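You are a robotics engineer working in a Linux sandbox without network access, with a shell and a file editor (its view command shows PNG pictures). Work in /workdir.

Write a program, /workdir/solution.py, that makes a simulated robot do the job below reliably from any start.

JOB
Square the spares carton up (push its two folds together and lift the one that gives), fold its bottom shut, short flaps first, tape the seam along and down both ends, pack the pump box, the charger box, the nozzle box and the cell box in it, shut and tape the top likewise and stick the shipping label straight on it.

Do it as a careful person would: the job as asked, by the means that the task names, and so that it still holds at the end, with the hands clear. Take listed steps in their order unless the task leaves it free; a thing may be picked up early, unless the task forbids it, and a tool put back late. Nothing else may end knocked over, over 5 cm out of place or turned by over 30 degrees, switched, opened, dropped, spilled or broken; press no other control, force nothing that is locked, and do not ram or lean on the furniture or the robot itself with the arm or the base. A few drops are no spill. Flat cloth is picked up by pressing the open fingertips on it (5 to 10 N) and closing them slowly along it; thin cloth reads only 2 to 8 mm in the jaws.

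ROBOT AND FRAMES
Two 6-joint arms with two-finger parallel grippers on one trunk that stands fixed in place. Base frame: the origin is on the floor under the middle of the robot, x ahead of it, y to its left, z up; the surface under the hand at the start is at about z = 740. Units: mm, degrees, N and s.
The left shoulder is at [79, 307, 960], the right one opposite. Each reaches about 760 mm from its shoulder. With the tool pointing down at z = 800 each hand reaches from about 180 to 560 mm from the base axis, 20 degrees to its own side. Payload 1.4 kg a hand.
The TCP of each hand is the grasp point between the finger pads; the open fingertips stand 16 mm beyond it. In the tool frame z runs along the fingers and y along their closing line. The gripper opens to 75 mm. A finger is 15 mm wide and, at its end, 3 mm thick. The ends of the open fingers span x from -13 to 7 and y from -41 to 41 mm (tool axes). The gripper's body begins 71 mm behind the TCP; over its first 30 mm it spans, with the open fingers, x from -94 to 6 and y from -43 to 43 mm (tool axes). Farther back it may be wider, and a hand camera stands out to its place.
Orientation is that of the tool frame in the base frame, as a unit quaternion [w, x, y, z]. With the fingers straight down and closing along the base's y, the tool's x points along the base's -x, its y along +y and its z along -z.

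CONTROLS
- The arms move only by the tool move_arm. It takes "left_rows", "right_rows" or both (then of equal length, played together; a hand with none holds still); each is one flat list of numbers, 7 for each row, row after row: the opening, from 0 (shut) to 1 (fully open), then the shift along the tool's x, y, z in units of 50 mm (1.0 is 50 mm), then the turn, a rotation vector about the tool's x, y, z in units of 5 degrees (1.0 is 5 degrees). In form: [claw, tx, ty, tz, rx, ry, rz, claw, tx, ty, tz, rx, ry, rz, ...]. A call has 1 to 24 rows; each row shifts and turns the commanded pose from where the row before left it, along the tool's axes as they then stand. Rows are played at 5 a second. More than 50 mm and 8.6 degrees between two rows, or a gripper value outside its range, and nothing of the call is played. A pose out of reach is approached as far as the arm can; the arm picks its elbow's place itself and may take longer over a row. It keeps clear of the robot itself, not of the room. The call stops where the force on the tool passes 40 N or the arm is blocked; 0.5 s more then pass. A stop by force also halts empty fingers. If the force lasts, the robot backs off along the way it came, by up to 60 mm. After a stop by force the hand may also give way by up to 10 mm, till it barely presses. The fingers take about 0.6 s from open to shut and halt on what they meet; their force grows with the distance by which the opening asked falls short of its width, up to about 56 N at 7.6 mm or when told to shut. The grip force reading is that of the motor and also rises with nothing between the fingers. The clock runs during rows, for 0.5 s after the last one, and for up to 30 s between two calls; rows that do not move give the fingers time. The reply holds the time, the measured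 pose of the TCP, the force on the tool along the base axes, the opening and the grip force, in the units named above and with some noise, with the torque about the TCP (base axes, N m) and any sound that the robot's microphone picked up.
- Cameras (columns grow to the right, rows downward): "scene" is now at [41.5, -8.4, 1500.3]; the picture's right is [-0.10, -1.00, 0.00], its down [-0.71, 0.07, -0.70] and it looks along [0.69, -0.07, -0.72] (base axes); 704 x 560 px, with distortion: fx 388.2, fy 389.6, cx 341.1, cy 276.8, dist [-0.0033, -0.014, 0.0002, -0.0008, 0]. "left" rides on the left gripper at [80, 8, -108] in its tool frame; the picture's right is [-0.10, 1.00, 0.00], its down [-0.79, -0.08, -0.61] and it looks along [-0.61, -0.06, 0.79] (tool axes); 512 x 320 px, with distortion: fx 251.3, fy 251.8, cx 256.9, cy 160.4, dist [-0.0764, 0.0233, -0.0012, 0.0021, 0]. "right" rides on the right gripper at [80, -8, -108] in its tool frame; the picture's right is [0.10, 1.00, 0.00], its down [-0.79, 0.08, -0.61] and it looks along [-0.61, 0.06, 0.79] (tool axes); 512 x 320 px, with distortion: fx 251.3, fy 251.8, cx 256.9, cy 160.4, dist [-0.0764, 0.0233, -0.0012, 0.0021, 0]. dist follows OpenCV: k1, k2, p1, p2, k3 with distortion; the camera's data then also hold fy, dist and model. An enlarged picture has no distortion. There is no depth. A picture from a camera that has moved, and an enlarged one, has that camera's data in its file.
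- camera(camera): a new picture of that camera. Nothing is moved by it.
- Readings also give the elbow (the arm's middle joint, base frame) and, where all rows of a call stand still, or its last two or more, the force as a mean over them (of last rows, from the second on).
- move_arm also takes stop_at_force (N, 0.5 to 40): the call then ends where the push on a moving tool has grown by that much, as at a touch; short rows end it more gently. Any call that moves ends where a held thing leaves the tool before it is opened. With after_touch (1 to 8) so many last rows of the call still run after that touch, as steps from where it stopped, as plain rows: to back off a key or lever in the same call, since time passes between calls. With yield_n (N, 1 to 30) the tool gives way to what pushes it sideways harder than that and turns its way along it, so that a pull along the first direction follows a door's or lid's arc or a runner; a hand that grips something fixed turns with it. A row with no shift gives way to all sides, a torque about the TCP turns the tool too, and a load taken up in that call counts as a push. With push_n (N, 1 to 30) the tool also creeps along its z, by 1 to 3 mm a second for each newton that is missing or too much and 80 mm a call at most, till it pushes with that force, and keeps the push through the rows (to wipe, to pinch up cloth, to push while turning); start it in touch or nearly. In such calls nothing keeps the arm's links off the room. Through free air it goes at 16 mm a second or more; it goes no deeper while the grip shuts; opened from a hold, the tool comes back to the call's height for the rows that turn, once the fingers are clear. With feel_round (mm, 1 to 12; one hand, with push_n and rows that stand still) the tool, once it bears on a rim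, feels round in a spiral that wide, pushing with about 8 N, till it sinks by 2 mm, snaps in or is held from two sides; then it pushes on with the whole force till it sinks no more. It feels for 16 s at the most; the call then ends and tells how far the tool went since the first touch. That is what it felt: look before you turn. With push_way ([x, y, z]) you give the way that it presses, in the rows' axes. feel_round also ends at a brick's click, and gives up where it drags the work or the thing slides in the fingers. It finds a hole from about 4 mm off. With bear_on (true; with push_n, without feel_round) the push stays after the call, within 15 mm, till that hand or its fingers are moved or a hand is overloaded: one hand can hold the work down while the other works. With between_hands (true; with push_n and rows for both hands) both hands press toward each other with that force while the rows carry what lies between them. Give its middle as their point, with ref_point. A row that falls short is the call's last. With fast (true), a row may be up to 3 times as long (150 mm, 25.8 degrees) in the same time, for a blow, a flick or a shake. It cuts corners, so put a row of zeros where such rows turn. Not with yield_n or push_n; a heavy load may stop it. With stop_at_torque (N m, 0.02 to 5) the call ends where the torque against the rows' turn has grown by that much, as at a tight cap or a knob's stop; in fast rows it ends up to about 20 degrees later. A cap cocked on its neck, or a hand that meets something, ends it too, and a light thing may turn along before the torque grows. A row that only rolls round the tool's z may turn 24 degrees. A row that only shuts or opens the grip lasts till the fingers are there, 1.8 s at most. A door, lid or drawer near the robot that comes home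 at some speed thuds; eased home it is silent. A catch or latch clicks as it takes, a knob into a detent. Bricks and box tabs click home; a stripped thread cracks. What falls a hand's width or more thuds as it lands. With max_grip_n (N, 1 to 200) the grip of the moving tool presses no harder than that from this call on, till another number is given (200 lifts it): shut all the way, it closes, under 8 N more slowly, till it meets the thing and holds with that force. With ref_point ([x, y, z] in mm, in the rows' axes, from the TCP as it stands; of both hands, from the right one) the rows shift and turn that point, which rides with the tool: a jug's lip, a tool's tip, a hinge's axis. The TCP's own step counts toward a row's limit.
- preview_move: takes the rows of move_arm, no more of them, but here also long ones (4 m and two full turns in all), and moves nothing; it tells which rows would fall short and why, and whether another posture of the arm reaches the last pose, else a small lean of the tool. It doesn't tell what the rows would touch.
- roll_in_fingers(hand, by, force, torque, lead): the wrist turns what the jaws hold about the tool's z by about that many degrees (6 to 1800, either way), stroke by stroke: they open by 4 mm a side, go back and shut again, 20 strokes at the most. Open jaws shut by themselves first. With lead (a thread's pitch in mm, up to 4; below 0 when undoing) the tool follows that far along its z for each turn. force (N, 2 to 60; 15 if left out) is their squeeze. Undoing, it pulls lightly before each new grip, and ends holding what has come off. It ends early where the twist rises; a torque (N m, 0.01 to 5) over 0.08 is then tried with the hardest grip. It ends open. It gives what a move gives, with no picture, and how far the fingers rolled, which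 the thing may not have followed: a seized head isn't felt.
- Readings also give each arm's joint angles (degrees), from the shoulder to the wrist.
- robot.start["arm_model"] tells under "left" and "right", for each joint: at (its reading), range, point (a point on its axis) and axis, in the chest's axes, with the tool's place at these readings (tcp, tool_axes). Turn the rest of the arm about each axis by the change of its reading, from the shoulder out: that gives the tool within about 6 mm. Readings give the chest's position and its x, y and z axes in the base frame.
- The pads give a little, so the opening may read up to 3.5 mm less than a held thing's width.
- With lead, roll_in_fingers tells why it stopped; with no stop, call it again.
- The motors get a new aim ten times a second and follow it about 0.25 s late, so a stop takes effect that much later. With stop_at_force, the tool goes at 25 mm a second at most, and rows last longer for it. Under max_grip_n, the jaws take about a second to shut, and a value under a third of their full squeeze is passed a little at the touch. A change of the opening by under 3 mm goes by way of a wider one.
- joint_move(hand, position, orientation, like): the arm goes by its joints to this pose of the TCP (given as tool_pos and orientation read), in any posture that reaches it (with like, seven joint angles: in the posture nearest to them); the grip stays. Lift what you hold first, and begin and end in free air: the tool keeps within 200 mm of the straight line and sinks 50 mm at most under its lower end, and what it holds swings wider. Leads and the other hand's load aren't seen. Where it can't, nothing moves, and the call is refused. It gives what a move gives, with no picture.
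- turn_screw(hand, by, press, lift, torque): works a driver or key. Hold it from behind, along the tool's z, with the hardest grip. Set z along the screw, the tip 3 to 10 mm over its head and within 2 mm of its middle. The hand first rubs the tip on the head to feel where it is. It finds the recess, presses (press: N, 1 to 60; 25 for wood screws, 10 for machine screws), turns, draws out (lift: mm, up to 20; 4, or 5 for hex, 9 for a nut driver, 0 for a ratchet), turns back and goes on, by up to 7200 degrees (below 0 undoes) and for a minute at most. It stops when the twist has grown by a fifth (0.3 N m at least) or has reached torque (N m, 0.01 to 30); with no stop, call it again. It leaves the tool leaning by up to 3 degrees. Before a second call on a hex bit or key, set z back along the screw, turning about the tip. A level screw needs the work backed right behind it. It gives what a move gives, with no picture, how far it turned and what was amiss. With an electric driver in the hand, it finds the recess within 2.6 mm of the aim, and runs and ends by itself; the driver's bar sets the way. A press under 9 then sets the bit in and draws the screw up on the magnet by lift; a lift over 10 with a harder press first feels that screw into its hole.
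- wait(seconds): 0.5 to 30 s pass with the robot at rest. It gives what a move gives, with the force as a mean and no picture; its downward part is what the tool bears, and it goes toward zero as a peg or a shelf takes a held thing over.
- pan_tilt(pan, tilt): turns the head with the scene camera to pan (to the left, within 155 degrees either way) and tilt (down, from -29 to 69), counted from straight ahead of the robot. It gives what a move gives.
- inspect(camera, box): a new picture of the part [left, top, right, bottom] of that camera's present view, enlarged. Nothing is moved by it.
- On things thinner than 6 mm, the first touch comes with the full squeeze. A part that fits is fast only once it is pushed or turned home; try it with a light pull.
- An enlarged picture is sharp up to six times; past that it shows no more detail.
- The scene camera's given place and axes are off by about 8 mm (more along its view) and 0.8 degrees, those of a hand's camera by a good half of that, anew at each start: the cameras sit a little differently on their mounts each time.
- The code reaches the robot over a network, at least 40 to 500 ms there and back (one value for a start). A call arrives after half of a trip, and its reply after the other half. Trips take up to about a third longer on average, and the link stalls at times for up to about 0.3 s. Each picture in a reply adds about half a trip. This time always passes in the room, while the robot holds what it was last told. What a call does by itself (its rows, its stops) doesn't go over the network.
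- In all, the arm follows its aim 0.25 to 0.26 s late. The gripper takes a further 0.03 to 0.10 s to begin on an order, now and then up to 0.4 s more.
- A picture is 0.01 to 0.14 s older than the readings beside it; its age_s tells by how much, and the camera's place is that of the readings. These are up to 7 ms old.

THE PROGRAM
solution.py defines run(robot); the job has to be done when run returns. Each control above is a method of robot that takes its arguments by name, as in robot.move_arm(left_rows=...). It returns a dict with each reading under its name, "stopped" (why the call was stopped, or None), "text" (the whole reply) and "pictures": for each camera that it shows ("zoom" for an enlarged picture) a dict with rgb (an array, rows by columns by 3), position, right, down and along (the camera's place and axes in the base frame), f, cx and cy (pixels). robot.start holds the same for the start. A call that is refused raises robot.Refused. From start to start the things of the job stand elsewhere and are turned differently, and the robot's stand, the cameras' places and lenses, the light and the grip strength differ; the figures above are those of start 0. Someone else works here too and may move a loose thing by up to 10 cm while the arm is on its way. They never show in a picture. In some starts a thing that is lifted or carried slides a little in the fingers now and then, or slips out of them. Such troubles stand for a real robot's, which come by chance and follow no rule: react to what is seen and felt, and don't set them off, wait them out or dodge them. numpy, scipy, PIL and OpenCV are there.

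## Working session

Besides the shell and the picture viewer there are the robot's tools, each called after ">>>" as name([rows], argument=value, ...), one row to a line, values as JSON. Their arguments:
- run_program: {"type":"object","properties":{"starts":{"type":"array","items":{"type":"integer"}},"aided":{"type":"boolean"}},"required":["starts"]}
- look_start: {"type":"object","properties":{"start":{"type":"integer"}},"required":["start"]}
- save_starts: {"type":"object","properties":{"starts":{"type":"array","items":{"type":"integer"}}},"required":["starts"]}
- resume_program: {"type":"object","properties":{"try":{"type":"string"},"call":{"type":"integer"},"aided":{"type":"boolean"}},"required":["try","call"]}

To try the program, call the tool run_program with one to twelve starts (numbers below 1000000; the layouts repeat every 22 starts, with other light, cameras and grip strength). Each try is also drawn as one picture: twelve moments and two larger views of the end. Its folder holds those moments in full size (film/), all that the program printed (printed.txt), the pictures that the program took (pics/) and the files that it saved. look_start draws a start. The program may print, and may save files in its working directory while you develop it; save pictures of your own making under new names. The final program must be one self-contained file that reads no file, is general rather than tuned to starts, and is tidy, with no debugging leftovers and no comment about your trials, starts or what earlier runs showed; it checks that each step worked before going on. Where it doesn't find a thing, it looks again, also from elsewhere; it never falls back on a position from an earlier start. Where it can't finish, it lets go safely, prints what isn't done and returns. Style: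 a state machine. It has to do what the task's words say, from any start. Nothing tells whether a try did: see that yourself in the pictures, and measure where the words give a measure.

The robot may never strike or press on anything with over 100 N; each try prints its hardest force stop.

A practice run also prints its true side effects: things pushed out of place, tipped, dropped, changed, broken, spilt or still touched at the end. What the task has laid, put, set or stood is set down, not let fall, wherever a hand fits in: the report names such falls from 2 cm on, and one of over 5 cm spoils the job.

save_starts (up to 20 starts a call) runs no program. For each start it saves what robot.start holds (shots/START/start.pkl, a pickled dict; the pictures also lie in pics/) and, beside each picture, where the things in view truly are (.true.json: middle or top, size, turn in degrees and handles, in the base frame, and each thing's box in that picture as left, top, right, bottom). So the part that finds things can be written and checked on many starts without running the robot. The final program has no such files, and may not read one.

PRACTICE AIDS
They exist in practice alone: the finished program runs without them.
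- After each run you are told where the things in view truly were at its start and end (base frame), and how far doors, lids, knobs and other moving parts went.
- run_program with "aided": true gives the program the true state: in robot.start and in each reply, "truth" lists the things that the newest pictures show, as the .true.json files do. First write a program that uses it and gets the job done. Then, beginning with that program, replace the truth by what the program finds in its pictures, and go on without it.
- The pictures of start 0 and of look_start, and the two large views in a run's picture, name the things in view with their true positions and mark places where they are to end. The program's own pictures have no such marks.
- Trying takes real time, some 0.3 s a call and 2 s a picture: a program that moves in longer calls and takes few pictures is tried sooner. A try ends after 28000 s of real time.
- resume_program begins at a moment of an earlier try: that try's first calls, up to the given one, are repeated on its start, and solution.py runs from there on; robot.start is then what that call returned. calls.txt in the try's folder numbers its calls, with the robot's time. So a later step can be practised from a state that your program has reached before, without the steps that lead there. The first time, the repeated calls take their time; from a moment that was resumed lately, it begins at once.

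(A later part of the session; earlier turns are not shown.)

View /workdir/runs/004_start0/pics/004_zoom.png

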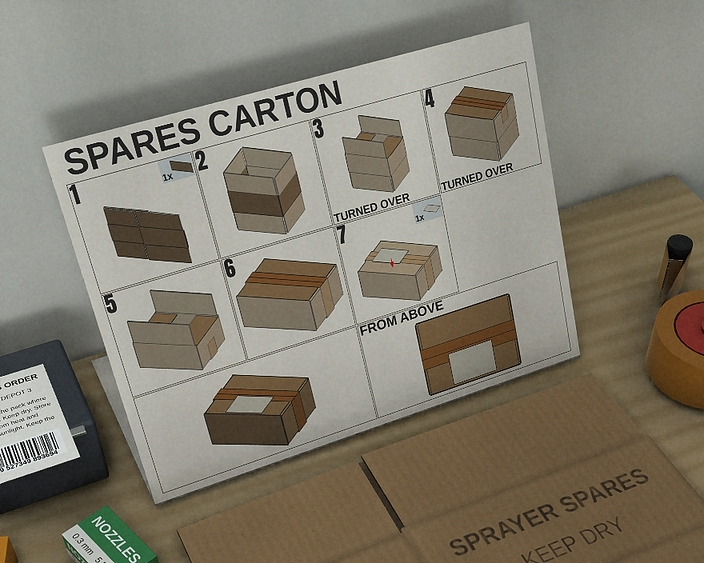

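```bash
cd /workdir; cat dev/e2.py dev/e3.py; for r in 014 015; do echo "== $r"; cut -c1-200 runs/${r}_start18/printed.txt | head -40; done; echo == 021; cut -c1-160 runs/021_start18/printed.txt | head -20
```

```text
RESUME=('013_start18',23)
RL=frame([0.3,-0.45,-0.85],y=[0,1,0]);RR=frame([0.2,0.55,-0.85],y=[0,1,0])
def run(robot):
    b=Bot(robot)
    X=415;yl=61;yr=-349
    def arc(t,r=158): return V(X,yr+170-r*math.cos(math.radians(t)),744+r*math.sin(math.radians(t)))
    def sweep(a,c): b.play({'right':[at('right',arc(t),RR,0) for t in list(np.linspace(a,c,int(abs(a-c)/4)+1))+[c]*3]});tr(b,c)
    sweep(90,20);b.wait(10);tr(b)
    sweep(20,90);b.wait(30);tr(b);sweep(90,20);b.wait(10);tr(b)
    sweep(20,70)
    b.go('left',*at('left',[X,yl+30,860],RL,0));tr(b)
    R=aim(-50,50,50)
    print(ik('left',tcp_for([320,-40,741],R),R))
    b.jgo('left',*at('left',[280,100,900],R,1));b.go('left',*at('left',[270,-10,790],R,1));b.cam('scene');tr(b)
    b.save()
RESUME=('017_start18',34)
def run(robot):
    b=Bot(robot);g=grasp(1,15,-55)
    def to(x,y,z,G,F=(0,0,0),n=4):
        r=glide(b,{'right':gun_cmd(g,V(x,y,z),G,F)},n=n,hold=3);gshow(b,g)
    c=b.cam('left')
    for t,f,x,lean in ((0,12,425,3),(0,12,425,7)):
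        G=ry(-lean)@gun_frame(90,t)
        to(x,-300,800,G);to(x,-300,763,G,(0,0,-f));b.wait(2);c=b.cam('left')
        u=c.px(V(x,-300,763))[0];b.zoom('left',[u[0]-64,max(0,u[1]-40),u[0]+64,max(0,u[1]-40)+80])
        for y in (-280,-250,-220): to(x,y,763,G,(0,0,-f))
        b.cam('left')
        to(x,-220,800,G);b.cam('left')
    b.save()
== 014
#6  l [421.8  81.3 739. ] e[ 30.5 -16.4  31.5] F[ 1.2  2.4 12.2] | r [ 419.5 -315.6  756. ] e[  5.7 -20.4  -5.6] F[-3.1 -3.2  0.9]
#6  [427.0, -38.0, 742.0] -90.0 0 bw=178 lw=2
0 28 [421.4  75.5 741.4] [ 418.6 -320.6  748.1] [  0.8 -19.5 -12.2] [ 0.3 25.8 -0.8] #7  [427.0, -38.0, 742.0] -90.0 0 bw=178 lw=2
5 29 [421.5  75.6 741.4] [ 420.7 -319.4  760.7] [  0.8 -19.5 -12.2] [-0.4 26.3 -0.5] #8  [427.0, -38.0, 742.0] -90.0 0 bw=173.7 lw=6.3
10 28 [421.5  75.6 741.4] [ 421.7 -318.2  775.5] [  0.8 -19.5 -12.2] [-0.3 25.4 -1.7] #9  [428.0, -38.0, 742.0] -90.0 0 bw=168.6 lw=11.4
16 22 [421.3  77.6 740.7] [ 420.4 -315.8  793.1] [  1.  -13.9 -12.5] [-0.  19.7 -3. ] #10  [427.0, -38.0, 742.0] -90.0 0 bw=162.4 lw=17.6
24 19 [421.3  78.2 740.2] [ 420.5 -308.9  814.9] [  1.1 -11.1 -12.5] [ 0.1 16.9 -3.8] #11  [427.0, -38.0, 742.0] -90.0 0 bw=154.6 lw=25.4
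  !! stopped stopped in row 5 (right hand): the force on the tool passed its limit at 40 N (the readings are from after the stop); the commanded pose is now the measured one
32 16 [424.5  83.5 740.7] [ 419.8 -305.9  824.2] [0. 0. 0.] [0. 0. 0.] #12  [427.0, -35.0, 752.0] -91.0 5 bw=161.2 lw=18.8
45 8 [423.1  83.8 739.2] [ 413.5 -257.   867.5] [  0.9  -3.3 -13. ] [ 0.2  0.8 -2.2] #13  [426.0, -36.0, 745.0] -91.0 2 bw=130.8 fbf=1.1 lw=49.2
60 3 [423.1  83.8 739.2] [ 415.5 -240.4  893.6] [  0.9  -3.2 -13. ] [ 1.3  0.2 -3.7] #14  [426.0, -36.0, 752.0] -91.0 5 bw=126.8 fbf=1.3 lw=53.2
#15  [426.0, -37.0, 747.0] -91.0 3 bw=111.5 fbf=2 lw=68.5
  !! stopped stopped in row 5 (right hand): the held thing left the tool; the commanded pose is now the measured one
#16  [413.0, 16.0, 760.0] -88.0 9 bw=138.3 fbf=1.2 lw=41.7
#17  [413.0, 16.0, 760.0] -88.0 9 bw=138.5 fbf=1.2 lw=41.5
[ 414.  -171.7  901.3] [ 1.7  0.6 -4.7]#18  [411.0, 48.0, 761.0] -88.0 9 bw=138.7 fbf=1.2 lw=41.3
[ 413.5 -137.3  896.7] [ 2.   1.8 -6.3]#19  [407.0, 96.0, 759.0] -87.0 8 bw=142.3 fbf=1.2 ltf=1.1 lw=37.7
[417.3 -95.5 887.2] [ 2.   2.3 -6.1]#20  [410.0, 136.0, 753.0] -87.0 5 bw=138.3 fbf=1.2 ltf=1.1 lw=41.7
[416.5 -66.7 862.8] [ 2.4  3.5 -7.3]#21  [411.0, 165.0, 742.0] -87.0 0 bw=133.3 fbf=1.2 ltf=1.1 lw=46.7
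[420.4 -45.7 833.5] [ 2.7  5.  -9.6]#22  [422.0, 209.0, 742.0] -89.0 0 bw=146.2 fbf=1.2 ltf=1.2 lw=33.8
#24  [422.0, 210.0, 742.0] -89.0 0 bw=165.3 lw=14.7
#25  [422.0, 210.0, 742.0] -89.0 0 bw=165.3 lw=14.7
#26  [422.0, 210.0, 742.0] -89.0 0 bw=165.3 lw=14.7
#27  [422.0, 210.0, 742.0] -89.0 0 bw=165.3 lw=14.7
#28  [422.0, 210.0, 742.0] -89.0 0 bw=165.3 lw=14.7
#29  [422.0, 210.0, 742.0] -89.0 0 bw=165.3 lw=14.7
#30  [422.0, 210.0, 742.0] -89.0 0 bw=165.3 lw=14.7
== 015
#24 20 [398.0, -58.0, 742.0] -90.0 0 bw=151.6 fbf=1 ltf=1 lw=28.4 rw=28.4
#25  [398.0, -58.0, 742.0] -90.0 0 bw=151.6 fbf=1 ltf=1 lw=28.4 rw=28.4
#26 90 [400.0, -61.0, 744.0] -89.0 1 bw=90.4 fbf=1 lw=89.6 rw=89.6
#27  [400.0, -61.0, 744.0] -89.0 1 bw=90.3 fbf=1 lw=89.7 rw=89.7
#28 20 [397.0, -60.0, 742.0] -90.0 0 bw=145.5 fbf=1 lw=34.5 rw=34.5
#29  [397.0, -60.0, 742.0] -90.0 0 bw=145.5 fbf=1 lw=34.5 rw=34.5
#30 70 [398.0, -60.0, 743.0] -90.0 1 bw=110.5 fbf=1 lw=69.5 rw=69.5
#31  [397.0, -50.0, 746.0] -90.0 2 bw=115.4 fbf=1 lw=64.6 rw=64.6
[ 59.   34.4 131.1 -25.2  95.7 -43.1]
  !! ["left hand out of reach, approached as far as the arm can: row 6 (row 6: the arm would meet the robot's body; short by 14.0 mm and 0.0 degrees)"]
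#34  [404.0, -42.0, 754.0] -86.0 6 bw=132.6 lbf=3.8 lw=47.4 rw=47.4
== 021
#31  [396.0, -134.0, 742.0] -93.0 0 bw=148.9 fbf=1 lw=31.1 rw=31.1
[  40.1   48.6  139.1  -63.2   69.1 -103.8] [ 38.3  55.5 143.3 -92.1  64.3 -97.4]
#35  [396.0, -134.0, 742.0] -93.0 0 bw=149.2 fbf=1 lw=30.8 rw=30.8
[-0.2  0.1  1.4]#38 60 [396.0, -136.0, 742.0] -93.0 0 bw=119.4 fbf=1 lw=60.6 rw=60.6
[-0.4  1.   0.7]#39 90 [395.0, -139.0, 742.0] -94.0 0 bw=90.5 fbf=1 lbf=2.4 lw=89.5 rw=89.5
[-0.5  1.1  0.8]#40 100 [408.0, -139.0, 743.0] -87.0 1 bw=81.2 fbf=1 lbf=3.1 lw=98.8 rw=98.8
[-0.5  1.5  0.2]#42 110 [424.0, -136.0, 742.0] -80.0 1 bw=69.5 fbf=1 lbf=5.6 lw=110.5 rw=110.5
[-0.2  1.5 -1. ]#43 118 [422.0, -133.0, 745.0] -78.0 2 bw=60.8 fbf=1 lbf=3.1 lw=119.2 rw=119.2
  !! margin left -4.9 [392.4  -4.6 789.1]
[-0.1  1.8 -1.2]#44 126 [425.0, -136.0, 755.0] -77.0 5 bw=47.1 fbf=1 ftf=1 lbf=2.3 lw=132.9 rw=132.9
  !! margin left -8.7 [392.3  -4.4 803.3]
[ 0.9  5.2 -6.2]#45 134 [430.0, -126.0, 753.0] -76.0 5 bbf=-2.4 bw=45 fbf=1 ftf=2.4 lbf=5.3 lw=135 rw=135
  !! margin left -8.3 [392.3  -4.4 813.3]
[  3.1   9.7 -13.6]#46 142 [433.0, -117.0, 751.0] -74.0 5 bbf=-4.2 bw=45 fbf=1 ftf=3.3 lbf=7.8 lw=135 rw=135
[ 0.  -0.1  0.8]#49 50 [425.0, -151.0, 742.0] -81.0 0 bbf=-1.1 bw=89.3 lbf=1.3 lw=90.7 rw=90.7
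#50  [425.0, -151.0, 742.0] -81.0 0 bbf=-1.1 bw=89.3 lbf=1.3 lw=90.7 rw=90.7
```

```bash
cd /workdir; python3 - <<'E'
import pickle
d=pickle.load(open('runs/039_start22/log.pkl','rb'))
r=d['log'][2]
print({k:v for k,v in r.items() if k not in('truth','text')})
for k,v in d['truth'].items():
    if k in('spares carton','spares carton left wall','shipping label','red tape gun','pump box','carton leaflet','spares carton left top flap'): print(v)
print(list(d['truth']))
E
sed -n '/def run/,$p' runs/015_start18/solution.py
```

```text
{'stopped': None, 't': 6.0, 'left_tool_pos': [426.4, 76.1, 894.9], 'left_orientation': [0.428, 0.511, 0.671, -0.324], 'left_contact_force': [0.3, 0.5, -0.1], 'left_mean force': [-0.45, 0.34, 0.58], 'left_wrist_torque': [0.01, 0.04, 0.02], 'left_grip_width': 0.0, 'left_grasp_force': 43.0, 'left_joint angles': [16.3, 16.2, 0.0, 126.7, -11.4, 39.6, -34.4], 'left_elbow': [150.0, 273.8, 1213.8], 'right_tool_pos': [420.9, -341.8, 895.8], 'right_orientation': [0.474, -0.39, 0.749, 0.247], 'right_contact_force': [-0.7, 2.2, -1.1], 'right_mean force': [0.66, 0.39, 0.36], 'right_wrist_torque': [-0.05, 0.0, -0.01], 'right_grip_width': 0.0, 'right_grasp_force': 43.2, 'right_joint angles': [-27.7, 15.6, 0.0, 120.8, 28.6, 26.2, -73.3], 'right_elbow': [141.0, -342.0, 1213.9], "left joints allow a turn about the tool's z of": [80.0, -160.0], "right joints allow a turn about the tool's z of": [200.0, -40.0], 'chest position': [0.0, -0.1, 959.9], 'chest axes': [[1.0, 0.0, 0.0], [0.0, 1.0, 0.0], [0.0, 0.0, 1.0]], 'head pan, tilt': [-12.1, 50.1]}
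{'name': 'pump box', 'centre': [453.0, 39.0, 757.0], 'size': [105.0, 36.0, 34.0], 'yaw': 179.0, 'tilt': 0, 'foot_top_z': [740.0, 774.0]}
{'name': 'shipping label', 'centre': [715.0, -40.0, 815.0], 'size': [76.0, 114.0, 0.0], 'yaw': -90.0, 'tilt': 0, 'foot_top_z': [814.0, 816.0]}
{'name': 'spares carton left wall', 'centre': [475.0, -215.0, 749.0], 'moves': 'turns', 'axis': [-1.0, 0.0, 0.0], 'pivot': [475.0, -300.0, 750.0], 'now': 2.0, 'shut_open': [90.0, 0.0]}
{'name': 'spares carton left top flap', 'centre': [565.0, -215.0, 749.0], 'handles': [[600.0, -215.0, 749.0]], 'moves': 'turns', 'axis': [0.0, 1.0, -0.03], 'pivot': [522.0, -215.0, 749.0], 'now': 0.0, 'shut_open': [90.0, 0.0]}
{'name': 'spares carton', 'centre': [475.0, -250.0, 742.0], 'size': [240.0, 101.0, 4.0], 'yaw': -90.0, 'tilt': 0, 'foot_top_z': [740.0, 743.0]}
{'name': 'carton leaflet', 'centre': [739.0, -335.0, 873.0], 'size': [420.0, 193.0, 265.0], 'yaw': -90.0, 'tilt': 0, 'foot_top_z': [740.0, 1005.0]}
{'name': 'red tape gun', 'centre': [544.0, -656.0, 769.0], 'size': [307.0, 125.0, 58.0], 'yaw': 10.0, 'tilt': 0, 'foot_top_z': [740.0, 798.0], 'handles': [[455.0, -689.0, 769.0]]}
['pump box', 'spares carton inside', 'charger box', 'nozzle box', 'cell box', 'shipping label', 'folded teal t-shirt', 'spares carton left bottom flap', 'spares carton front bottom flap', 'spares carton left wall', 'spares carton back bottom flap', 'spares carton back wall', 'spares carton left top flap', 'spares carton front top flap', 'spares carton back top flap', 'spares carton', 'label feeder', 'carton leaflet', 'red tape gun']
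def run(robot):
    b=Bot(robot)
    X=415;yl=61;yr=-349
    def arc(t,r=158): return V(X,yr+170-r*math.cos(math.radians(t)),744+r*math.sin(math.radians(t)))
    def sweep(a,c): b.play({'right':[at('right',arc(t),RR,0) for t in list(np.linspace(a,c,int(abs(a-c)/4)+1))+[c]*3]});tr(b,c)
    sweep(90,20);b.wait(10);tr(b)
    sweep(20,90);b.wait(30);tr(b);sweep(90,20);b.wait(10);tr(b)
    sweep(20,70)
    b.go('left',*at('left',[X,yl+30,860],RL,0));tr(b)
    R=aim(-50,50,50)
    print(ik('left',tcp_for([320,-40,741],R),R))
    b.jgo('left',*at('left',[280,100,900],R,1));b.go('left',*at('left',[270,-10,790],R,1));b.cam('scene');tr(b)
    b.save()
```

```bash
cd /workdir; sed -n '/^RL=/,$p' runs/013_start18/solution.py; cut -c1-170 runs/013_start18/printed.txt | head -30;  sed -n '/^RL=/,$p' runs/014_start18/solution.py | head -14
```

```text
RL=frame([0.3,-0.45,-0.85],y=[0,1,0]);RR=frame([0.2,0.55,-0.85],y=[0,1,0])
def run(robot):
    b=Bot(robot)
    X=425;yl=68;yr=-342
    def arc(t,r=170): return V(X,yr+170-r*math.cos(math.radians(t)),744+r*math.sin(math.radians(t)))
    F=22
    for t in (15,25,35,45,55,65,75,85,95,85,75,65,55,45,35):
        a=arc(t,165);d=unit(V(X,yl,744)-a)
        glide(b,{'left':ff('left',[X,yl-2,741],RL,-F*V(0,d[1],0)+V(0,0,-2)),'right':ff('right',a,RR,F*d)},n=5,hold=3)
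        f=wrench(b,'right');print(t,round(F,1),tip(b,'left'),tip(b,'right'),wrench(b,'left'),f,end=' ');tr(b)
        F=max(0,float(f@d)-2)
        if t==95:b.cam('scene')
    b.wait(5);tr(b)
    b.cam('scene')
    b.save()
15 22 [424.   61.5 743.1] [ 424.2 -330.5  786.2] [  0.1 -21.   -2.1] [-0.1 21.2 -2.3] #15  [424.0, -50.0, 742.0] -90.0 0 bw=163.9 lw=16.1 rw=16.1
25 19.3 [424.   62.6 742.8] [ 424.8 -319.5  817.5] [  0.2 -18.3  -2.3] [ 0.5 19.2 -5. ] #16  [424.0, -51.0, 742.0] -90.0 0 bw=152.4 lw=27.6 rw=27.6
35 17.8 [412.1   3.8 768.4] [ 397.5 -245.4  850.9] [-0.5 -2.6  1.9] [0.1 2.2 0.6] #17  [405.0, -114.0, 788.0] -93.0 9 bw=108.7 lw=71.3 rw=71.3
45 0.0 [420.2  61.7 740.2] [ 423.5 -288.8  857.1] [ 0.3  1.3 -1.2] [ 0.  -0.5  1.3] #18  [401.0, -62.0, 745.0] -89.0 2 bw=131 lw=49 rw=49
55 0 [420.2  61.7 740.2] [ 425.  -269.9  874.8] [ 0.3  1.3 -1.2] [-0.3 -0.   1.3] #19  [403.0, -62.0, 748.0] -88.0 3 bw=125.4 lw=54.6 rw=54.6
65 0 [420.2  61.7 740.2] [ 425.2 -245.9  889.1] [ 0.3  1.3 -1.2] [-0.2  0.2  1.1] #20  [403.0, -62.0, 748.0] -88.0 3 bw=116.4 lw=63.6 rw=63.6
75 0 [420.2  61.7 740.2] [ 425.5 -219.9  899.7] [ 0.3  1.3 -1.2] [0.  0.8 0.6] #21  [404.0, -62.0, 752.0] -87.0 5 bw=109.2 lw=70.8 rw=70.8
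85 0 [420.2  61.8 740.2] [ 424.6 -192.5  904.4] [ 0.3  1.3 -1.2] [0.2 1.1 0.4] #22  [404.0, -63.0, 755.0] -87.0 6 bw=99.1 lw=80.9 rw=80.9
95 0 [420.4  63.2 740.3] [ 423.6 -175.   900.8] [ 0.3  1.  -1.6] [ 0.8  4.  -0.2] #23  [404.0, -61.0, 753.0] -88.0 4 bw=91.6 fbf=1 ltf=2.9 lw=88.4 rw=88.4
85 1.4 [420.   62.2 740.2] [ 423.  -185.5  904.7] [ 0.3  0.2 -1.3] [-0.2  0.5  0.9] #25  [404.0, -60.0, 755.0] -88.0 6 bw=96.6 fbf=1 ltf=1.5 lw=83.4 rw=83.4
75 0 [420.7  64.  740.3] [ 424.5 -216.9  900.3] [ 0.4  0.7 -1.9] [-0.   0.3  1. ] #26  [403.0, -60.0, 755.0] -88.0 6 bw=110.5 fbf=1 ltf=1.5 lw=69.5 rw=69.5
65 0 [420.7  64.  740.3] [ 424.4 -242.2  891.7] [ 0.4  0.7 -1.9] [0.  0.1 0.7] #27  [402.0, -60.0, 752.0] -88.0 5 bw=118.3 fbf=1 ltf=1.5 lw=61.7 rw=61.7
55 0 [420.7  64.  740.3] [ 424.1 -267.2  877.6] [ 0.4  0.7 -1.9] [0.2 0.3 0.6] #28  [402.0, -60.0, 746.0] -89.0 2 bw=123.1 fbf=1 ltf=1.5 lw=56.9 rw=56.9
45 0 [420.7  64.  740.3] [ 425.  -288.9  860.4] [ 0.4  0.7 -1.9] [0.1 0.4 0.2] #29  [402.0, -59.0, 742.0] -89.0 0 bw=129.6 fbf=1 ltf=1.5 lw=50.4 rw=50.4
35 0 [420.7  64.  740.3] [ 425.8 -308.4  838.4] [ 0.4  0.7 -1.9] [-0.1  0.5  0.1] #30  [402.0, -59.0, 742.0] -89.0 0 bw=139 fbf=1 ltf=1.5 lw=41 rw=41
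#31  [402.0, -59.0, 742.0] -89.0 0 bw=139.1 fbf=1 ltf=1.5 lw=40.9 rw=40.9
RL=frame([0.3,-0.45,-0.85],y=[0,1,0]);RR=frame([0.2,0.55,-0.85],y=[0,1,0])
def run(robot):
    b=Bot(robot)
    b.head(-12,58)
    X=425;yl=70;yr=-340;c=0.4;LO_=V(-1,-16,16)
    def R_(p,F=(0,0,0),R=RR): return ff('right',p,R,F,c,LO_)
    b.jgo2(at('left',[X,yl+15,860],RL,0),R_([X,yr-15,860]))
    b.go2(at('left',[X,yl+15,770],RL,0),R_([X,yr-15,770]))
    b.go2(at('left',[X,yl+8,742],RL,0),R_([X,yr-15,746]),step=10)
    b.cam('scene')
    glide(b,{'left':ff('left',[X,yl+2,741],RL,[0,0,-10],0),'right':R_([X,yr+3,745],[0,6,0])});b.tips();tr(b)
    def arc(t,r=165): return V(X,yr+170-r*math.cos(math.radians(t)),744+r*math.sin(math.radians(t)))
    def step(t,F,Fl,n=5):
        a=arc(t);d=unit(V(X,yl,744)-a)
```

```bash
cd /workdir; python3 - <<'E'
import pickle,numpy as np,math
np.set_printoptions(precision=1,suppress=True,linewidth=170)
for run in ('021','022','031'):
    d=pickle.load(open(f'runs/{run}_start18/log.pkl','rb'))
    r=[x for x in d['log'] if 'truth' in x][-1]
    T=r['truth'];T=T['things'] if isinstance(T,dict) else T
    t={x['name'][14:]:x for x in T if x['name'].startswith('spares')}
    print(run)
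    if 'left wall' not in t or 'right wall' not in t: print(list(t));continue
    L,R=np.array(t['left wall']['centre']),np.array(t['right wall']['centre']);C=(L+R)/2;u=(L-R)/np.linalg.norm(L-R);ex=np.cross(u,[0,0,1])
    M=np.c_[ex,u,[0,0,1]];print(' C',C)
    for k,v in t.items(): print('  ',k,(np.array(v['centre'])-C)@M,(np.array(v['pivot'])-C)@M if 'pivot' in v else '',v.get('now'),v.get('size',''))
E
```

```text
021
 C [ 425.  -149.5  829. ]
    [ -0.2  -1.5 -87. ]  None [240.0, 101.0, 4.0]
   left wall [  0.  122.1   0. ] [  0.8 121.   85. ] 90.7 
   left bottom flap [-89.4 120.8   0. ] [-46.7 121.8   0. ] 1.3 
   right bottom flap [ -90.1 -121.4    0. ] [ -46.5 -121.5    0. ] -0.1 
   left top flap [ 90.1 121.4   0. ] [ 47.5 121.4   0. ] 0.9 
   right wall [  -0.  -122.1    0. ] [   0.2 -121.2  -86. ] 90.7 
   right top flap [  90.3 -121.9    0. ] [  46.7 -121.8    0. ] -0.0 
   front bottom flap [-93.5  -1.2 -87. ] [-50.9  -1.2 -87. ] 0.9 
   front top flap [ 94.1  -0.9 -87. ] [ 50.6  -0.8 -87. ] 0.4 
   back wall [ 0.2  1.5 86. ] [  -0.5 -119.    84. ] 89.3 
   back bottom flap [-94.1   0.9  87. ] [-50.6   0.8  86. ] -1.1 
   back top flap [94.4  1.  86. ] [50.9  1.2 86. ] 0.1 
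022
 C [ 405.5 -151.5  876. ]
    [-86.2   6.9   0. ]  None [240.0, 101.0, 4.0]Traceback (most recent call last):
  File "<stdin>", line 12, in <module>
KeyError: 'centre'
```

```bash
mkdir -p /workdir/src && cd /workdir/src && cat > 1_geom.py <<'E'
"""Squares the spares carton up, shuts and tapes its bottom, packs it, shuts and tapes its top, labels it.

The job is a state machine (class Job). Each state looks with the head camera, plans the hands' poses
against a model of the room, acts, and looks again to see whether the step worked.
Units: mm, degrees, N; base frame unless said otherwise.
"""
import itertools
import math
from collections import namedtuple

import cv2
import numpy as np
from scipy.optimize import least_squares, minimize
from scipy.sparse.csgraph import dijkstra
from scipy.spatial.distance import cdist
from scipy.spatial.transform import Rotation

# ---------------------------------------------------------------------------------------------- geometry

EYE = np.eye(3)
AHEAD, LEFT, UP = EYE
TABLE_Z = 740.0

Block = namedtuple("Block", "centre axes half")


class Trouble(Exception):
    """A step did not go as it should."""


def vec(*parts):
    return np.array(parts, float)


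def unit(v):
    v = np.asarray(v, float)
    return v / np.linalg.norm(v, axis=-1, keepdims=True)


def cos_sin(degrees):
    return np.cos(np.radians(degrees)), np.sin(np.radians(degrees))


def wrap(degrees, period=360):
    return (degrees + period / 2) % period - period / 2


def heading(v):
    return math.degrees(math.atan2(v[1], v[0]))


def turn(axis, degrees):
    """Rotation about an axis; an array of angles gives an array of rotations."""
    x, y, z = unit(axis)
    cross = np.array([[0, -z, y], [z, 0, -x], [-y, x, 0]])
    c, s = cos_sin(np.asarray(degrees, float)[..., None, None])
    return EYE + s * cross + (1 - c) * (cross @ cross)


def yawed(degrees):
    return turn(UP, degrees)


def rotation_vector(axes):
    return np.degrees(Rotation.from_matrix(axes).as_rotvec())


def rotation_of(vector):
    return Rotation.from_rotvec(np.radians(vector)).as_matrix()


def tool_axes(pointing, closing):
    """Tool frame whose fingers lie along pointing and close as nearly as may be along closing."""
    z = unit(pointing)
    y = unit(closing - z * (closing @ z))
    return np.column_stack([np.cross(y, z), y, z])


def string_of_balls(start, end, count, radius):
    """Balls (x, y, z, radius) along a line; start and end may be arrays of points."""
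    share = np.linspace(0, 1, count)[:, None]
    centres = np.asarray(start, float)[..., None, :] * (1 - share) + np.asarray(end, float)[..., None, :] * share
    return np.concatenate([centres, np.full(centres.shape[:-1] + (1,), float(radius))], -1)


def placed(balls, origin, axes):
    """Balls given in a frame, moved to where that frame (or each of an array of frames) stands."""
    centres = balls[:, :3] @ np.swapaxes(axes, -1, -2) + origin[..., None, :]
    return np.concatenate([centres, np.broadcast_to(balls[:, 3:], centres.shape[:-1] + (1,))], -1)


def gaps_to_blocks(balls, blocks):
    """Each ball's distance from the nearest block, below zero inside one."""
    nearest = np.full(balls.shape[:-1], 1e3, np.float32)
    points = balls[..., :3].astype(np.float32).reshape(-1, 3).T
    for block in blocks:
        axes = block.axes.T.astype(np.float32)
        out = np.abs(axes @ points - (axes @ block.centre)[:, None].astype(np.float32))
        out -= block.half[:, None].astype(np.float32)
        gap = np.sqrt((np.maximum(out, 0) ** 2).sum(0)) + np.minimum(out.max(0), 0)
        np.minimum(nearest, gap.reshape(nearest.shape), out=nearest)
    return nearest - balls[..., 3]


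def gaps_to_balls(balls, others):
    """Each ball's distance from the nearest of the other balls."""
    gaps = cdist(balls[..., :3].reshape(-1, 3), others[:, :3]) - others[:, 3]
    return gaps.min(1).reshape(balls.shape[:-1]) - balls[..., 3]


E
cat > 2_arm.py <<'E'
# ---------------------------------------------------------------------------------------------- the arms

JOINT_LOW = vec(-148, -88, 26, -88, 2, -118)
JOINT_HIGH = vec(173, 118, 175, 88, 178, 118)
JOINT_STIFFNESS = vec(80, 80, 80, 10, 10, 10)  # N m per radian
JOINT_TRAVEL = vec(1.0, 0.9, 0.7, 0.5, 0.4, 0.25)  # how much a degree of each joint counts in a route
UPPER_ARM, FOREARM, WRIST, HAND = vec(0, 0, 264), vec(245, 0, 60), vec(74, 0, 0), vec(166.3, 0, -44)
LEVEL = np.array([[0, 0, 1], [0, 1, 0], [-1, 0, 0.0]])  # tool axes with the fingers pointing ahead
FINGERTIP = vec(0, 0, 16)
FULL_OPENING = 75.0
TRUNK = [Block(vec(-100, 0, 600), EYE, vec(260, 440, 293)), Block(vec(0, 0, 1200), EYE, vec(55, 55, 400))]

Load = namedtuple("Load", "balls weight middle")  # what a hand holds, in the tool frame
NO_LOAD = Load(np.zeros((0, 4)), 0.0, np.zeros(3))

# One moment of a contact: the fingertip (or the finger named by finger, -1 or 1 along the tool's y) lies
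# on point and pushes with force; into is the direction into the surface.
Touch = namedtuple("Touch", "point into force blocks opening finger", defaults=(0.0, 0))
Plan = namedtuple("Plan", "free pressing axes cost")  # joint angles without and with the push


def hand_balls(side, opening):
    """The gripper in the tool frame, without the last 14 mm of its fingers."""
    parts = [string_of_balls((-44, 0, -110), (-44, 0, -166), 2, 35),
             string_of_balls((15, 0, -118), (55, 8 * side, -118), 3, 8), [[82, 8 * side, -116, 18]]]
    for x in (-4, -44, -84):
        parts += [string_of_balls((x, -35, z), (x, 35, z), 2, 10) for z in (-68, -91)]
    for y in (-1, 1):
        for x, z in ((6, 2), (6, -14), (6, -35), (6, -58), (-19, 2), (-35, -14), (-65, -45), (-90, -58), (-30, -40)):
            thick = 3 + (16 - z) * 0.31
            parts.append([[x, y * (opening / 2 + thick), z, 0]])
            if opening > 10:
                parts.append([[x, y * opening / 2, z, 0]])
    return np.vstack(parts)


class Arm:
    """One arm: its geometry, what it was last told and what it holds."""

    def __init__(self, name):
        self.name = name
        self.side = 1 if name == "left" else -1
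        self.base = vec(60, 300 * self.side, 960)
        self.told = self.read = None
        self.opening = FULL_OPENING
        self.width = FULL_OPENING
        self.load = NO_LOAD

    def chain(self, q):
        """The tool's place and axes, the joints' places and the joints' axes."""
        q = np.asarray(q, float)
        way = -self.side
        axes = yawed(way * q[..., 0])
        hinge = axes[..., 1]
        shoulder = self.base + axes @ vec(20, 0, 0)
        axes = axes @ turn(LEFT, q[..., 1])
        elbow = shoulder + axes @ UPPER_ARM
        axes = axes @ turn(LEFT, q[..., 2] - 90)
        wrist = elbow + axes @ FOREARM
        axes = axes @ turn(LEFT, q[..., 3])
        knuckle, swing = wrist + axes @ WRIST, -way * axes[..., 2]
        axes = axes @ yawed(-way * (q[..., 4] - 90)) @ turn(AHEAD, way * q[..., 5])
        points = [self.base + 0 * elbow, shoulder, elbow, wrist, knuckle, knuckle]
        lines = [way * UP + 0 * elbow, hinge, hinge, hinge, swing, way * axes[..., 0]]
        return knuckle + axes @ HAND, axes @ LEVEL, np.stack(points, -2), np.stack(lines, -2)

    def pose(self, q=None):
        return self.chain(self.read if q is None else q)[:2]

    def tip(self):
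        place, axes = self.pose()
        return place + axes @ FINGERTIP

    def joints(self, place, axes):
        """Joint angles for poses; for a pose out of reach the elbow comes out straight, past its limit."""
        way = -self.side
        knuckle = place - axes @ (LEVEL.T @ HAND) - self.base
        swing = np.degrees(np.arctan2(knuckle[..., 1], knuckle[..., 0]))
        rest = yawed(-swing) @ axes @ LEVEL.T
        bend = np.degrees(np.arcsin(np.clip(rest[..., 1, 0], -1, 1)))
        pitch = np.degrees(np.arctan2(-rest[..., 2, 0], rest[..., 0, 0]))
        roll = np.degrees(np.arctan2(-rest[..., 1, 2], rest[..., 1, 1]))
        c, s = cos_sin(pitch)
        out = np.hypot(knuckle[..., 0], knuckle[..., 1]) - 20 - WRIST[0] * c
        high = knuckle[..., 2] + WRIST[0] * s
        span, upper, fore = np.hypot(out, high), UPPER_ARM[2], np.linalg.norm(FOREARM)

        def corner(a, b, opposite):
            return np.degrees(np.arccos(np.clip((a * a + b * b - opposite * opposite) / (2 * a * b), -1, 1)))

        lift = np.degrees(np.arctan2(out, high)) - corner(upper, span, fore)
        elbow = 180 - corner(upper, fore, span) + math.degrees(math.atan2(FOREARM[2], FOREARM[0]))
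        return np.stack([way * swing, lift, elbow, wrap(pitch - lift - elbow + 90), 90 - way * bend, way * roll], -1)

    @staticmethod
    def play_left(q):
        """Degrees to the nearest joint limit."""
        return np.minimum(q - JOINT_LOW, JOINT_HIGH - q).min(-1)

    def give(self, q, point, force):
        """How far the soft joints give way when the hand exerts force at point."""
        _, _, points, lines = self.chain(q)
        torque = (np.cross(np.asarray(point)[..., None, :] - points, force) * lines).sum(-1) / 1000
        return np.degrees(torque / JOINT_STIFFNESS)

    def bearing(self, q):
        """What has to be told for the arm to stand at q with its load."""
        place, axes = self.pose(q)
        return q + self.give(q, place + axes @ self.load.middle, UP * self.load.weight)

    def push(self, point):
        """The force exerted at point, reckoned from how far the joints have given way."""
        weight = 1 / vec(0.4, 0.4, 0.4, 0.06, 0.06, 0.06) * np.radians(JOINT_STIFFNESS)
        each = np.column_stack([self.give(self.read, point, force) * weight for force in EYE])
        return np.linalg.lstsq(each, (self.told - self.bearing(self.read)) * weight, rcond=None)[0]

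    def balls(self, q=None, opening=None):
        """The arm and its load as balls, and for each the share of the usual clearance that it needs."""
        place, axes, points, _ = self.chain(self.read if q is None else q)
        hand = hand_balls(self.side, self.width if opening is None else opening)
        balls = np.concatenate([placed(np.vstack([hand, self.load.balls]), place, axes),
                                string_of_balls(points[..., 4, :], points[..., 3, :], 2, 36),
                                string_of_balls(points[..., 3, :], points[..., 2, :], 6, 42)], -2)
        need = np.ones(balls.shape[-2])
        need[:len(hand)] = np.minimum(1, 0.1 + (16 - hand[:, 2]) / 100)
        return balls, need

    def clearance(self, q, blocks, others=None, opening=None):
        """Distance from the blocks and, less a wider berth, from the other arm's balls."""
        balls, need = self.balls(q, opening)
        gap = (gaps_to_blocks(balls, list(blocks) + TRUNK) / need).min(-1)
        if others is not None:
            gap = np.minimum(gap, (gaps_to_balls(balls, others) / need).min(-1) - 15)
        return gap

    def any_axes(self, near):
        """A spread of the tool orientations that this arm can take near a point."""
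        bend, pitch, roll = np.array(list(itertools.product(range(-77, 78, 11), range(-10, 111, 10),
                                                            range(-110, 111, 20)))).T
        return yawed(heading(near - self.base)) @ turn(LEFT, pitch) @ yawed(bend) @ turn(AHEAD, roll) @ LEVEL

    def cost(self, free, pressing, blocks, others=None, opening=None):
        """How tight each of some postures is: well under 1 is roomy, 5 is touching or at a joint's limit."""
        play = np.minimum(self.play_left(free), self.play_left(pressing))
        cost = np.full(play.shape, 1e6)
        able = play > 0
        if able.any():
            gap = self.clearance(free[able], blocks, others, opening)
            twist = np.linalg.norm((pressing - free)[able], axis=-1)
            cost[able] = (np.exp(np.minimum((11 - gap) / 7, 12)) + np.exp((5 - play[able]) / 4)
                          + 0.3 * (twist / 25) ** 2)
        return cost

    def touching(self, touch, axes):
        """Joint angles, without and with the push, for a touch made with the tool turned to axes."""
        tip = touch.point - touch.into * (np.abs(touch.into @ axes) @ vec(6, 3, 0))[..., None]
        free = self.joints(tip - axes @ (FINGERTIP + vec(0, touch.finger * touch.opening / 2, 0)), axes)
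        return free, free + self.give(free, tip, touch.force)

    def plan(self, touches, choices=None, others=None, swivel=24):
        """The roomiest run of tool orientations for a run of touches.

        choices holds the orientations allowed (one array, or one for each touch, matched by index), others
        the other arm's balls at each touch; the choice changes by swivel degrees a touch at the most.
        """
        if choices is None:
            choices = self.any_axes(touches[len(touches) // 2].point)
        if np.ndim(choices) == 3:
            choices = [choices] * len(touches)
        flat = choices[0].reshape(-1, 9).astype(np.float32)
        apart = np.degrees(np.arccos(np.clip((flat @ flat.T - 1) / 2, -1, 1)))
        change = np.where(apart <= swivel + 0.5, 0.15 * (apart / 20) ** 2, 1e6)
        total, came_from, postures = None, [], []
        for k, touch in enumerate(touches):
            postures.append(self.touching(touch, choices[k]))
            cost = self.cost(*postures[-1], touch.blocks, None if others is None else others[k], touch.opening)
            if total is not None:
                ways = total[None, :].astype(np.float32) + change
                came_from.append(ways.argmin(1))
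                cost = cost + ways.min(1)
            total = cost
        picks = [int(total.argmin())]
        for back in reversed(came_from):
            picks.insert(0, back[picks[0]])
        return Plan(*(np.array([postures[k][part][i] for k, i in enumerate(picks)]) for part in (0, 1)),
                    np.array([choices[k][i] for k, i in enumerate(picks)]), float(total.min()) / len(touches))

    def line(self, start, end):
        """Joint angles that take the tool along a straight line."""
        (a, first), (b, last) = self.pose(start), self.pose(end)
        swing = rotation_vector(last @ first.T)
        count = 1 + int(max(np.linalg.norm(b - a) / 25, np.linalg.norm(swing) / 8))
        share = np.arange(1, count + 1)[:, None] / count
        return self.joints(a + (b - a) * share, rotation_of(swing * share) @ first)

    def shifted(self, q, shift):
        place, axes = self.pose(q)
        return self.joints(place + shift, axes)

    def route(self, goal, blocks, others, berth=22.0):
        """Joint angles that lead from where the arm is to goal, clear of everything; None if there are none."""
        ends = np.array([np.clip(self.read, JOINT_LOW, JOINT_HIGH), goal])
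        end_places, end_gaps = self.pose(ends)[0], self.clearance(ends, blocks, others)

        def clear(q):
            near = cdist(self.pose(q)[0], end_places) * 0.15 + end_gaps - 1.5
            return self.clearance(q, blocks, others) >= np.minimum(berth, near.min(1))

        def leg_clear(a, b):
            return clear(np.linspace(a, b, 2 + int(np.abs((b - a) * JOINT_TRAVEL).max() / 1.5))).all()

        if leg_clear(*ends):
            return ends[1:]
        chance = np.random.default_rng(0)
        for spread in (22, 45):
            between = ends[0] + (ends[1] - ends[0]) * chance.uniform(-0.1, 1.1, (500, 1)).clip(0, 1)
            between = between + chance.normal(0, spread, (500, 6)) * chance.uniform(0.3, 1, (500, 1))
            between = between[self.play_left(between) > 3]
            nodes = np.vstack([ends, between[clear(between)][:160]])
            lengths = cdist(nodes * JOINT_TRAVEL, nodes * JOINT_TRAVEL) + 6
            known = set()
            for _ in range(400):
                before = dijkstra(lengths, indices=0, return_predecessors=True)[1]
                if before[1] < 0:
                    break
                way = [1]
                while way[0]:
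                    way.insert(0, before[way[0]])
                for a, b in zip(way, way[1:]):
                    if (a, b) not in known and not leg_clear(nodes[a], nodes[b]):
                        lengths[a, b] = lengths[b, a] = 0
                        break
                    known.add((a, b))
                else:
                    return nodes[way[1:]]
        return None


E
cat > 3_things.py <<'E'
# ---------------------------------------------------------------------------------------------- the things

HALF_LENGTH, HALF_WIDTH, HALF_HEIGHT = 121.75, 86.75, 50.75  # the carton, to the middle of its card
CARD = 3.5
FLAP = 86.0
SHORT_HINGE = 47.0
SIDES = {"left": (0, 1), "right": (0, -1), "far": (1, 0), "near": (-1, 0)}  # outward, across and along
SHORT_FLAPS, LONG_FLAPS = ("left", "right"), ("far", "near")


def sheet(start, end, reach):
    """The four corners of a sheet that reaches out from the edge start-end."""
    return np.array([start, end, end + reach, start + reach])


def sheet_block(corners):
    first, second = corners[1] - corners[0], corners[3] - corners[0]
    axes = np.column_stack([unit(first), unit(second), unit(np.cross(first, second))])
    return Block(corners.mean(0), axes, vec(np.linalg.norm(first), np.linalg.norm(second), CARD) / 2)


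class Tube:
    """The carton as it lies on one long wall, from flat (angle 0) to square (angle 90)."""

    def __init__(self, x, y, yaw, angle):
        self.foot = vec(x, y, TABLE_Z + CARD / 2)  # the middle of the wall that lies on the table
        self.yaw, self.angle = yaw, angle
        self.ahead, self.along = yawed(yaw)[:, 0], yawed(yaw)[:, 1]

    def bent(self, angle):
        return Tube(*self.foot[:2], self.yaw, angle)

    def slope(self):
        c, s = cos_sin(self.angle)
        return UP * s - self.along * c

    def on_wall(self, side, up):
        """A point on the outside of the left (1) or right (-1) wall, and the direction into that wall."""
        into = side * np.cross(self.ahead, self.slope())
        return self.foot + self.along * side * HALF_LENGTH + self.slope() * up - into * CARD / 2, into

    def sheets(self):
        low = [self.foot + self.along * side * HALF_LENGTH for side in (1, -1)]
        high = [corner + self.slope() * 2 * HALF_WIDTH + UP * max(0, CARD - self.angle / 4) for corner in low]
        walls = ((low[0], low[1], HALF_HEIGHT), (high[0], high[1], HALF_HEIGHT),
                 (low[0], high[0], SHORT_HINGE), (low[1], high[1], SHORT_HINGE))
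        return [sheet(a - self.ahead * (hinge + FLAP), b - self.ahead * (hinge + FLAP),
                      self.ahead * 2 * (hinge + FLAP)) for a, b, hinge in walls]

    def blocks(self):
        return [sheet_block(corners) for corners in self.sheets()]

    def middle(self):
        return self.foot + self.slope() * HALF_WIDTH


class Carton:
    """The squared carton standing on its lower flaps (stilts) or on its shut bottom.

    flaps holds how far each upper flap is folded inward; yaw 0 puts the seam along the base's y.
    """

    def __init__(self, x, y, yaw, stilts, flaps=None):
        self.yaw, self.stilts = yaw, stilts
        self.centre = vec(x, y, TABLE_Z + HALF_HEIGHT + (FLAP if stilts else CARD / 2))
        self.axes = yawed(yaw)
        self.across, self.along = self.axes[:, 0], self.axes[:, 1]
        self.flaps = dict.fromkeys(SIDES, 0.0) | (flaps or {})
        self.top = self.centre + UP * (HALF_HEIGHT + CARD / 2)

    def folded(self, **flaps):
        return Carton(*self.centre[:2], self.yaw, self.stilts, self.flaps | flaps)

    def moved(self, x, y, yaw):
        return Carton(x, y, yaw, self.stilts, self.flaps)

    def hinge(self, side):
        """The middle of a flap's hinge, the outward direction there, and half the hinge."""
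        out = self.axes[:, :2] @ SIDES[side]
        if side in SHORT_FLAPS:
            return self.centre + out * HALF_LENGTH + UP * SHORT_HINGE, out, self.across * (HALF_WIDTH - CARD)
        return self.centre + out * HALF_WIDTH + UP * HALF_HEIGHT, out, self.along * (HALF_LENGTH - CARD / 2)

    def on_flap(self, side, up, aside=0.0):
        """A point on the outside of a flap, and the direction into the flap."""
        middle, out, half = self.hinge(side)
        c, s = cos_sin(self.flaps[side])
        into = -out * c - UP * s
        return middle + (UP * c - out * s) * up + unit(half) * aside - into * CARD / 2, into

    def flap_sheet(self, side):
        middle, out, half = self.hinge(side)
        c, s = cos_sin(self.flaps[side])
        return sheet(middle - half, middle + half, (UP * c - out * s) * FLAP)

    def wall_sheet(self, side):
        middle, _, half = self.hinge(side)
        half = unit(half) * (HALF_WIDTH if side in SHORT_FLAPS else HALF_LENGTH)
        return sheet(middle - half, middle + half, UP * (TABLE_Z - middle[2]))

    def sheets(self):
        return [self.flap_sheet(side) for side in SIDES] + [self.wall_sheet(side) for side in SIDES]

    def blocks(self):
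        return [sheet_block(corners) for corners in self.sheets()]


E
cat > /workdir/dev/off.py <<'E'
import glob,time,sys
for f in sorted(glob.glob('/workdir/src/[0-9]*.py')): exec(compile(open(f).read(),f,'exec'))
np.set_printoptions(precision=1,suppress=True,linewidth=170)
L,R_=Arm('left'),Arm('right')
TBL=Block(vec(600,0,700),EYE,vec(420,1200,40))
def azp(R):
    z=R[:,2];return '(%d,%d)'%(heading(z),-math.degrees(math.asin(z[2])))
E
cd /workdir/dev && python3 - <<'E'
exec(open('off.py').read())
q=np.array([[16.3,16.2,126.7,-11.4,39.6,-34.4]])
print(L.pose(q)[0],L.joints(*L.pose(q)))
q=vec(-27.7,15.6,120.8,28.6,26.2,-73.3);print(R_.pose(q)[0],R_.joints(*R_.pose(q)))
ns={};exec(open('lib0.py').read(),ns)
for h,A in(('left',L),('right',R_)):
    p,R=A.pose(q);F=vec(3,-5,7);print(A.give(q,p,F),np.degrees(ns['jac'](h,q)[:3].T@F/ns['KJ']))
TB=[TBL]
for stilts in(True,False):
  for C in ((420,-150),(420,-270),(380,-150)):
    for psi in (10,45):
        c=Carton(*C,psi,stilts);out=[]
        for A,side in((L,'left'),(R_,'right')):
            T=[]
            for phi in (0,20,40,60,80,100):
                k=c.folded(left=phi,right=phi);P,n=k.on_flap(side,62);T.append(Touch(P,n,n*3.5,k.blocks()+TB))
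            t0=time.time();pl=A.plan(T);out.append('%s %.2f %s %s'%(side,pl.cost,azp(pl.axes[0]),azp(pl.axes[-1])))
        print(stilts,C,psi,out,round(time.time()-t0,2))
E
```

```text
[[426.2  75.9 895.1]] [[ 16.3  16.2 126.7 -11.4  39.6 -34.4]]
[ 421. -342.  896.] [-27.7  15.6 120.8  28.6  26.2 -73.3]
[ 1.4 -1.6 -1.3 -1.8 -8.7  0.1] [ 1.4 -1.6 -1.3 -1.8 -8.7  0.1]
[-1.2 -1.8 -2.4 -6.6 -2.2 -1.3] [-1.2 -1.8 -2.4 -6.6 -2.2 -1.3]
True (420, -150) 10 ['left 0.04 (-70,18) (-79,45)', 'right 0.09 (68,33) (60,75)'] 0.27
True (420, -150) 45 ['left 0.04 (-40,19) (-37,39)', 'right 0.26 (70,33) (-34,75)'] 0.24
True (420, -270) 10 ['left 0.05 (-78,18) (-69,39)', 'right 0.15 (46,46) (-72,65)'] 0.25
True (420, -270) 45 ['left 0.04 (-47,19) (-44,39)', 'right 0.44 (-55,46) (-32,67)'] 0.26
True (380, -150) 10 ['left 0.04 (-74,18) (-83,45)', 'right 0.09 (66,46) (103,79)'] 0.21
True (380, -150) 45 ['left 0.04 (-44,19) (-39,48)', 'right 0.23 (71,33) (-32,75)'] 0.21
False (420, -150) 10 ['left 0.04 (-70,18) (-79,45)', 'right 0.05 (74,52) (102,79)'] 0.24
False (420, -150) 45 ['left 0.04 (-40,19) (-37,39)', 'right 0.15 (76,38) (-34,75)'] 0.23
False (420, -270) 10 ['left 0.04 (-78,18) (-87,45)', 'right 0.08 (56,52) (84,79)'] 0.27
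False (420, -270) 45 ['left 0.03 (-47,19) (-42,48)', 'right 0.29 (67,42) (-50,75)'] 0.26
False (380, -150) 10 ['left 0.04 (-74,18) (-83,45)', 'right 0.05 (76,52) (103,79)'] 0.28
False (380, -150) 45 ['left 0.05 (-55,20) (-55,50)', 'right 0.13 (85,42) (105,79)'] 0.23
```

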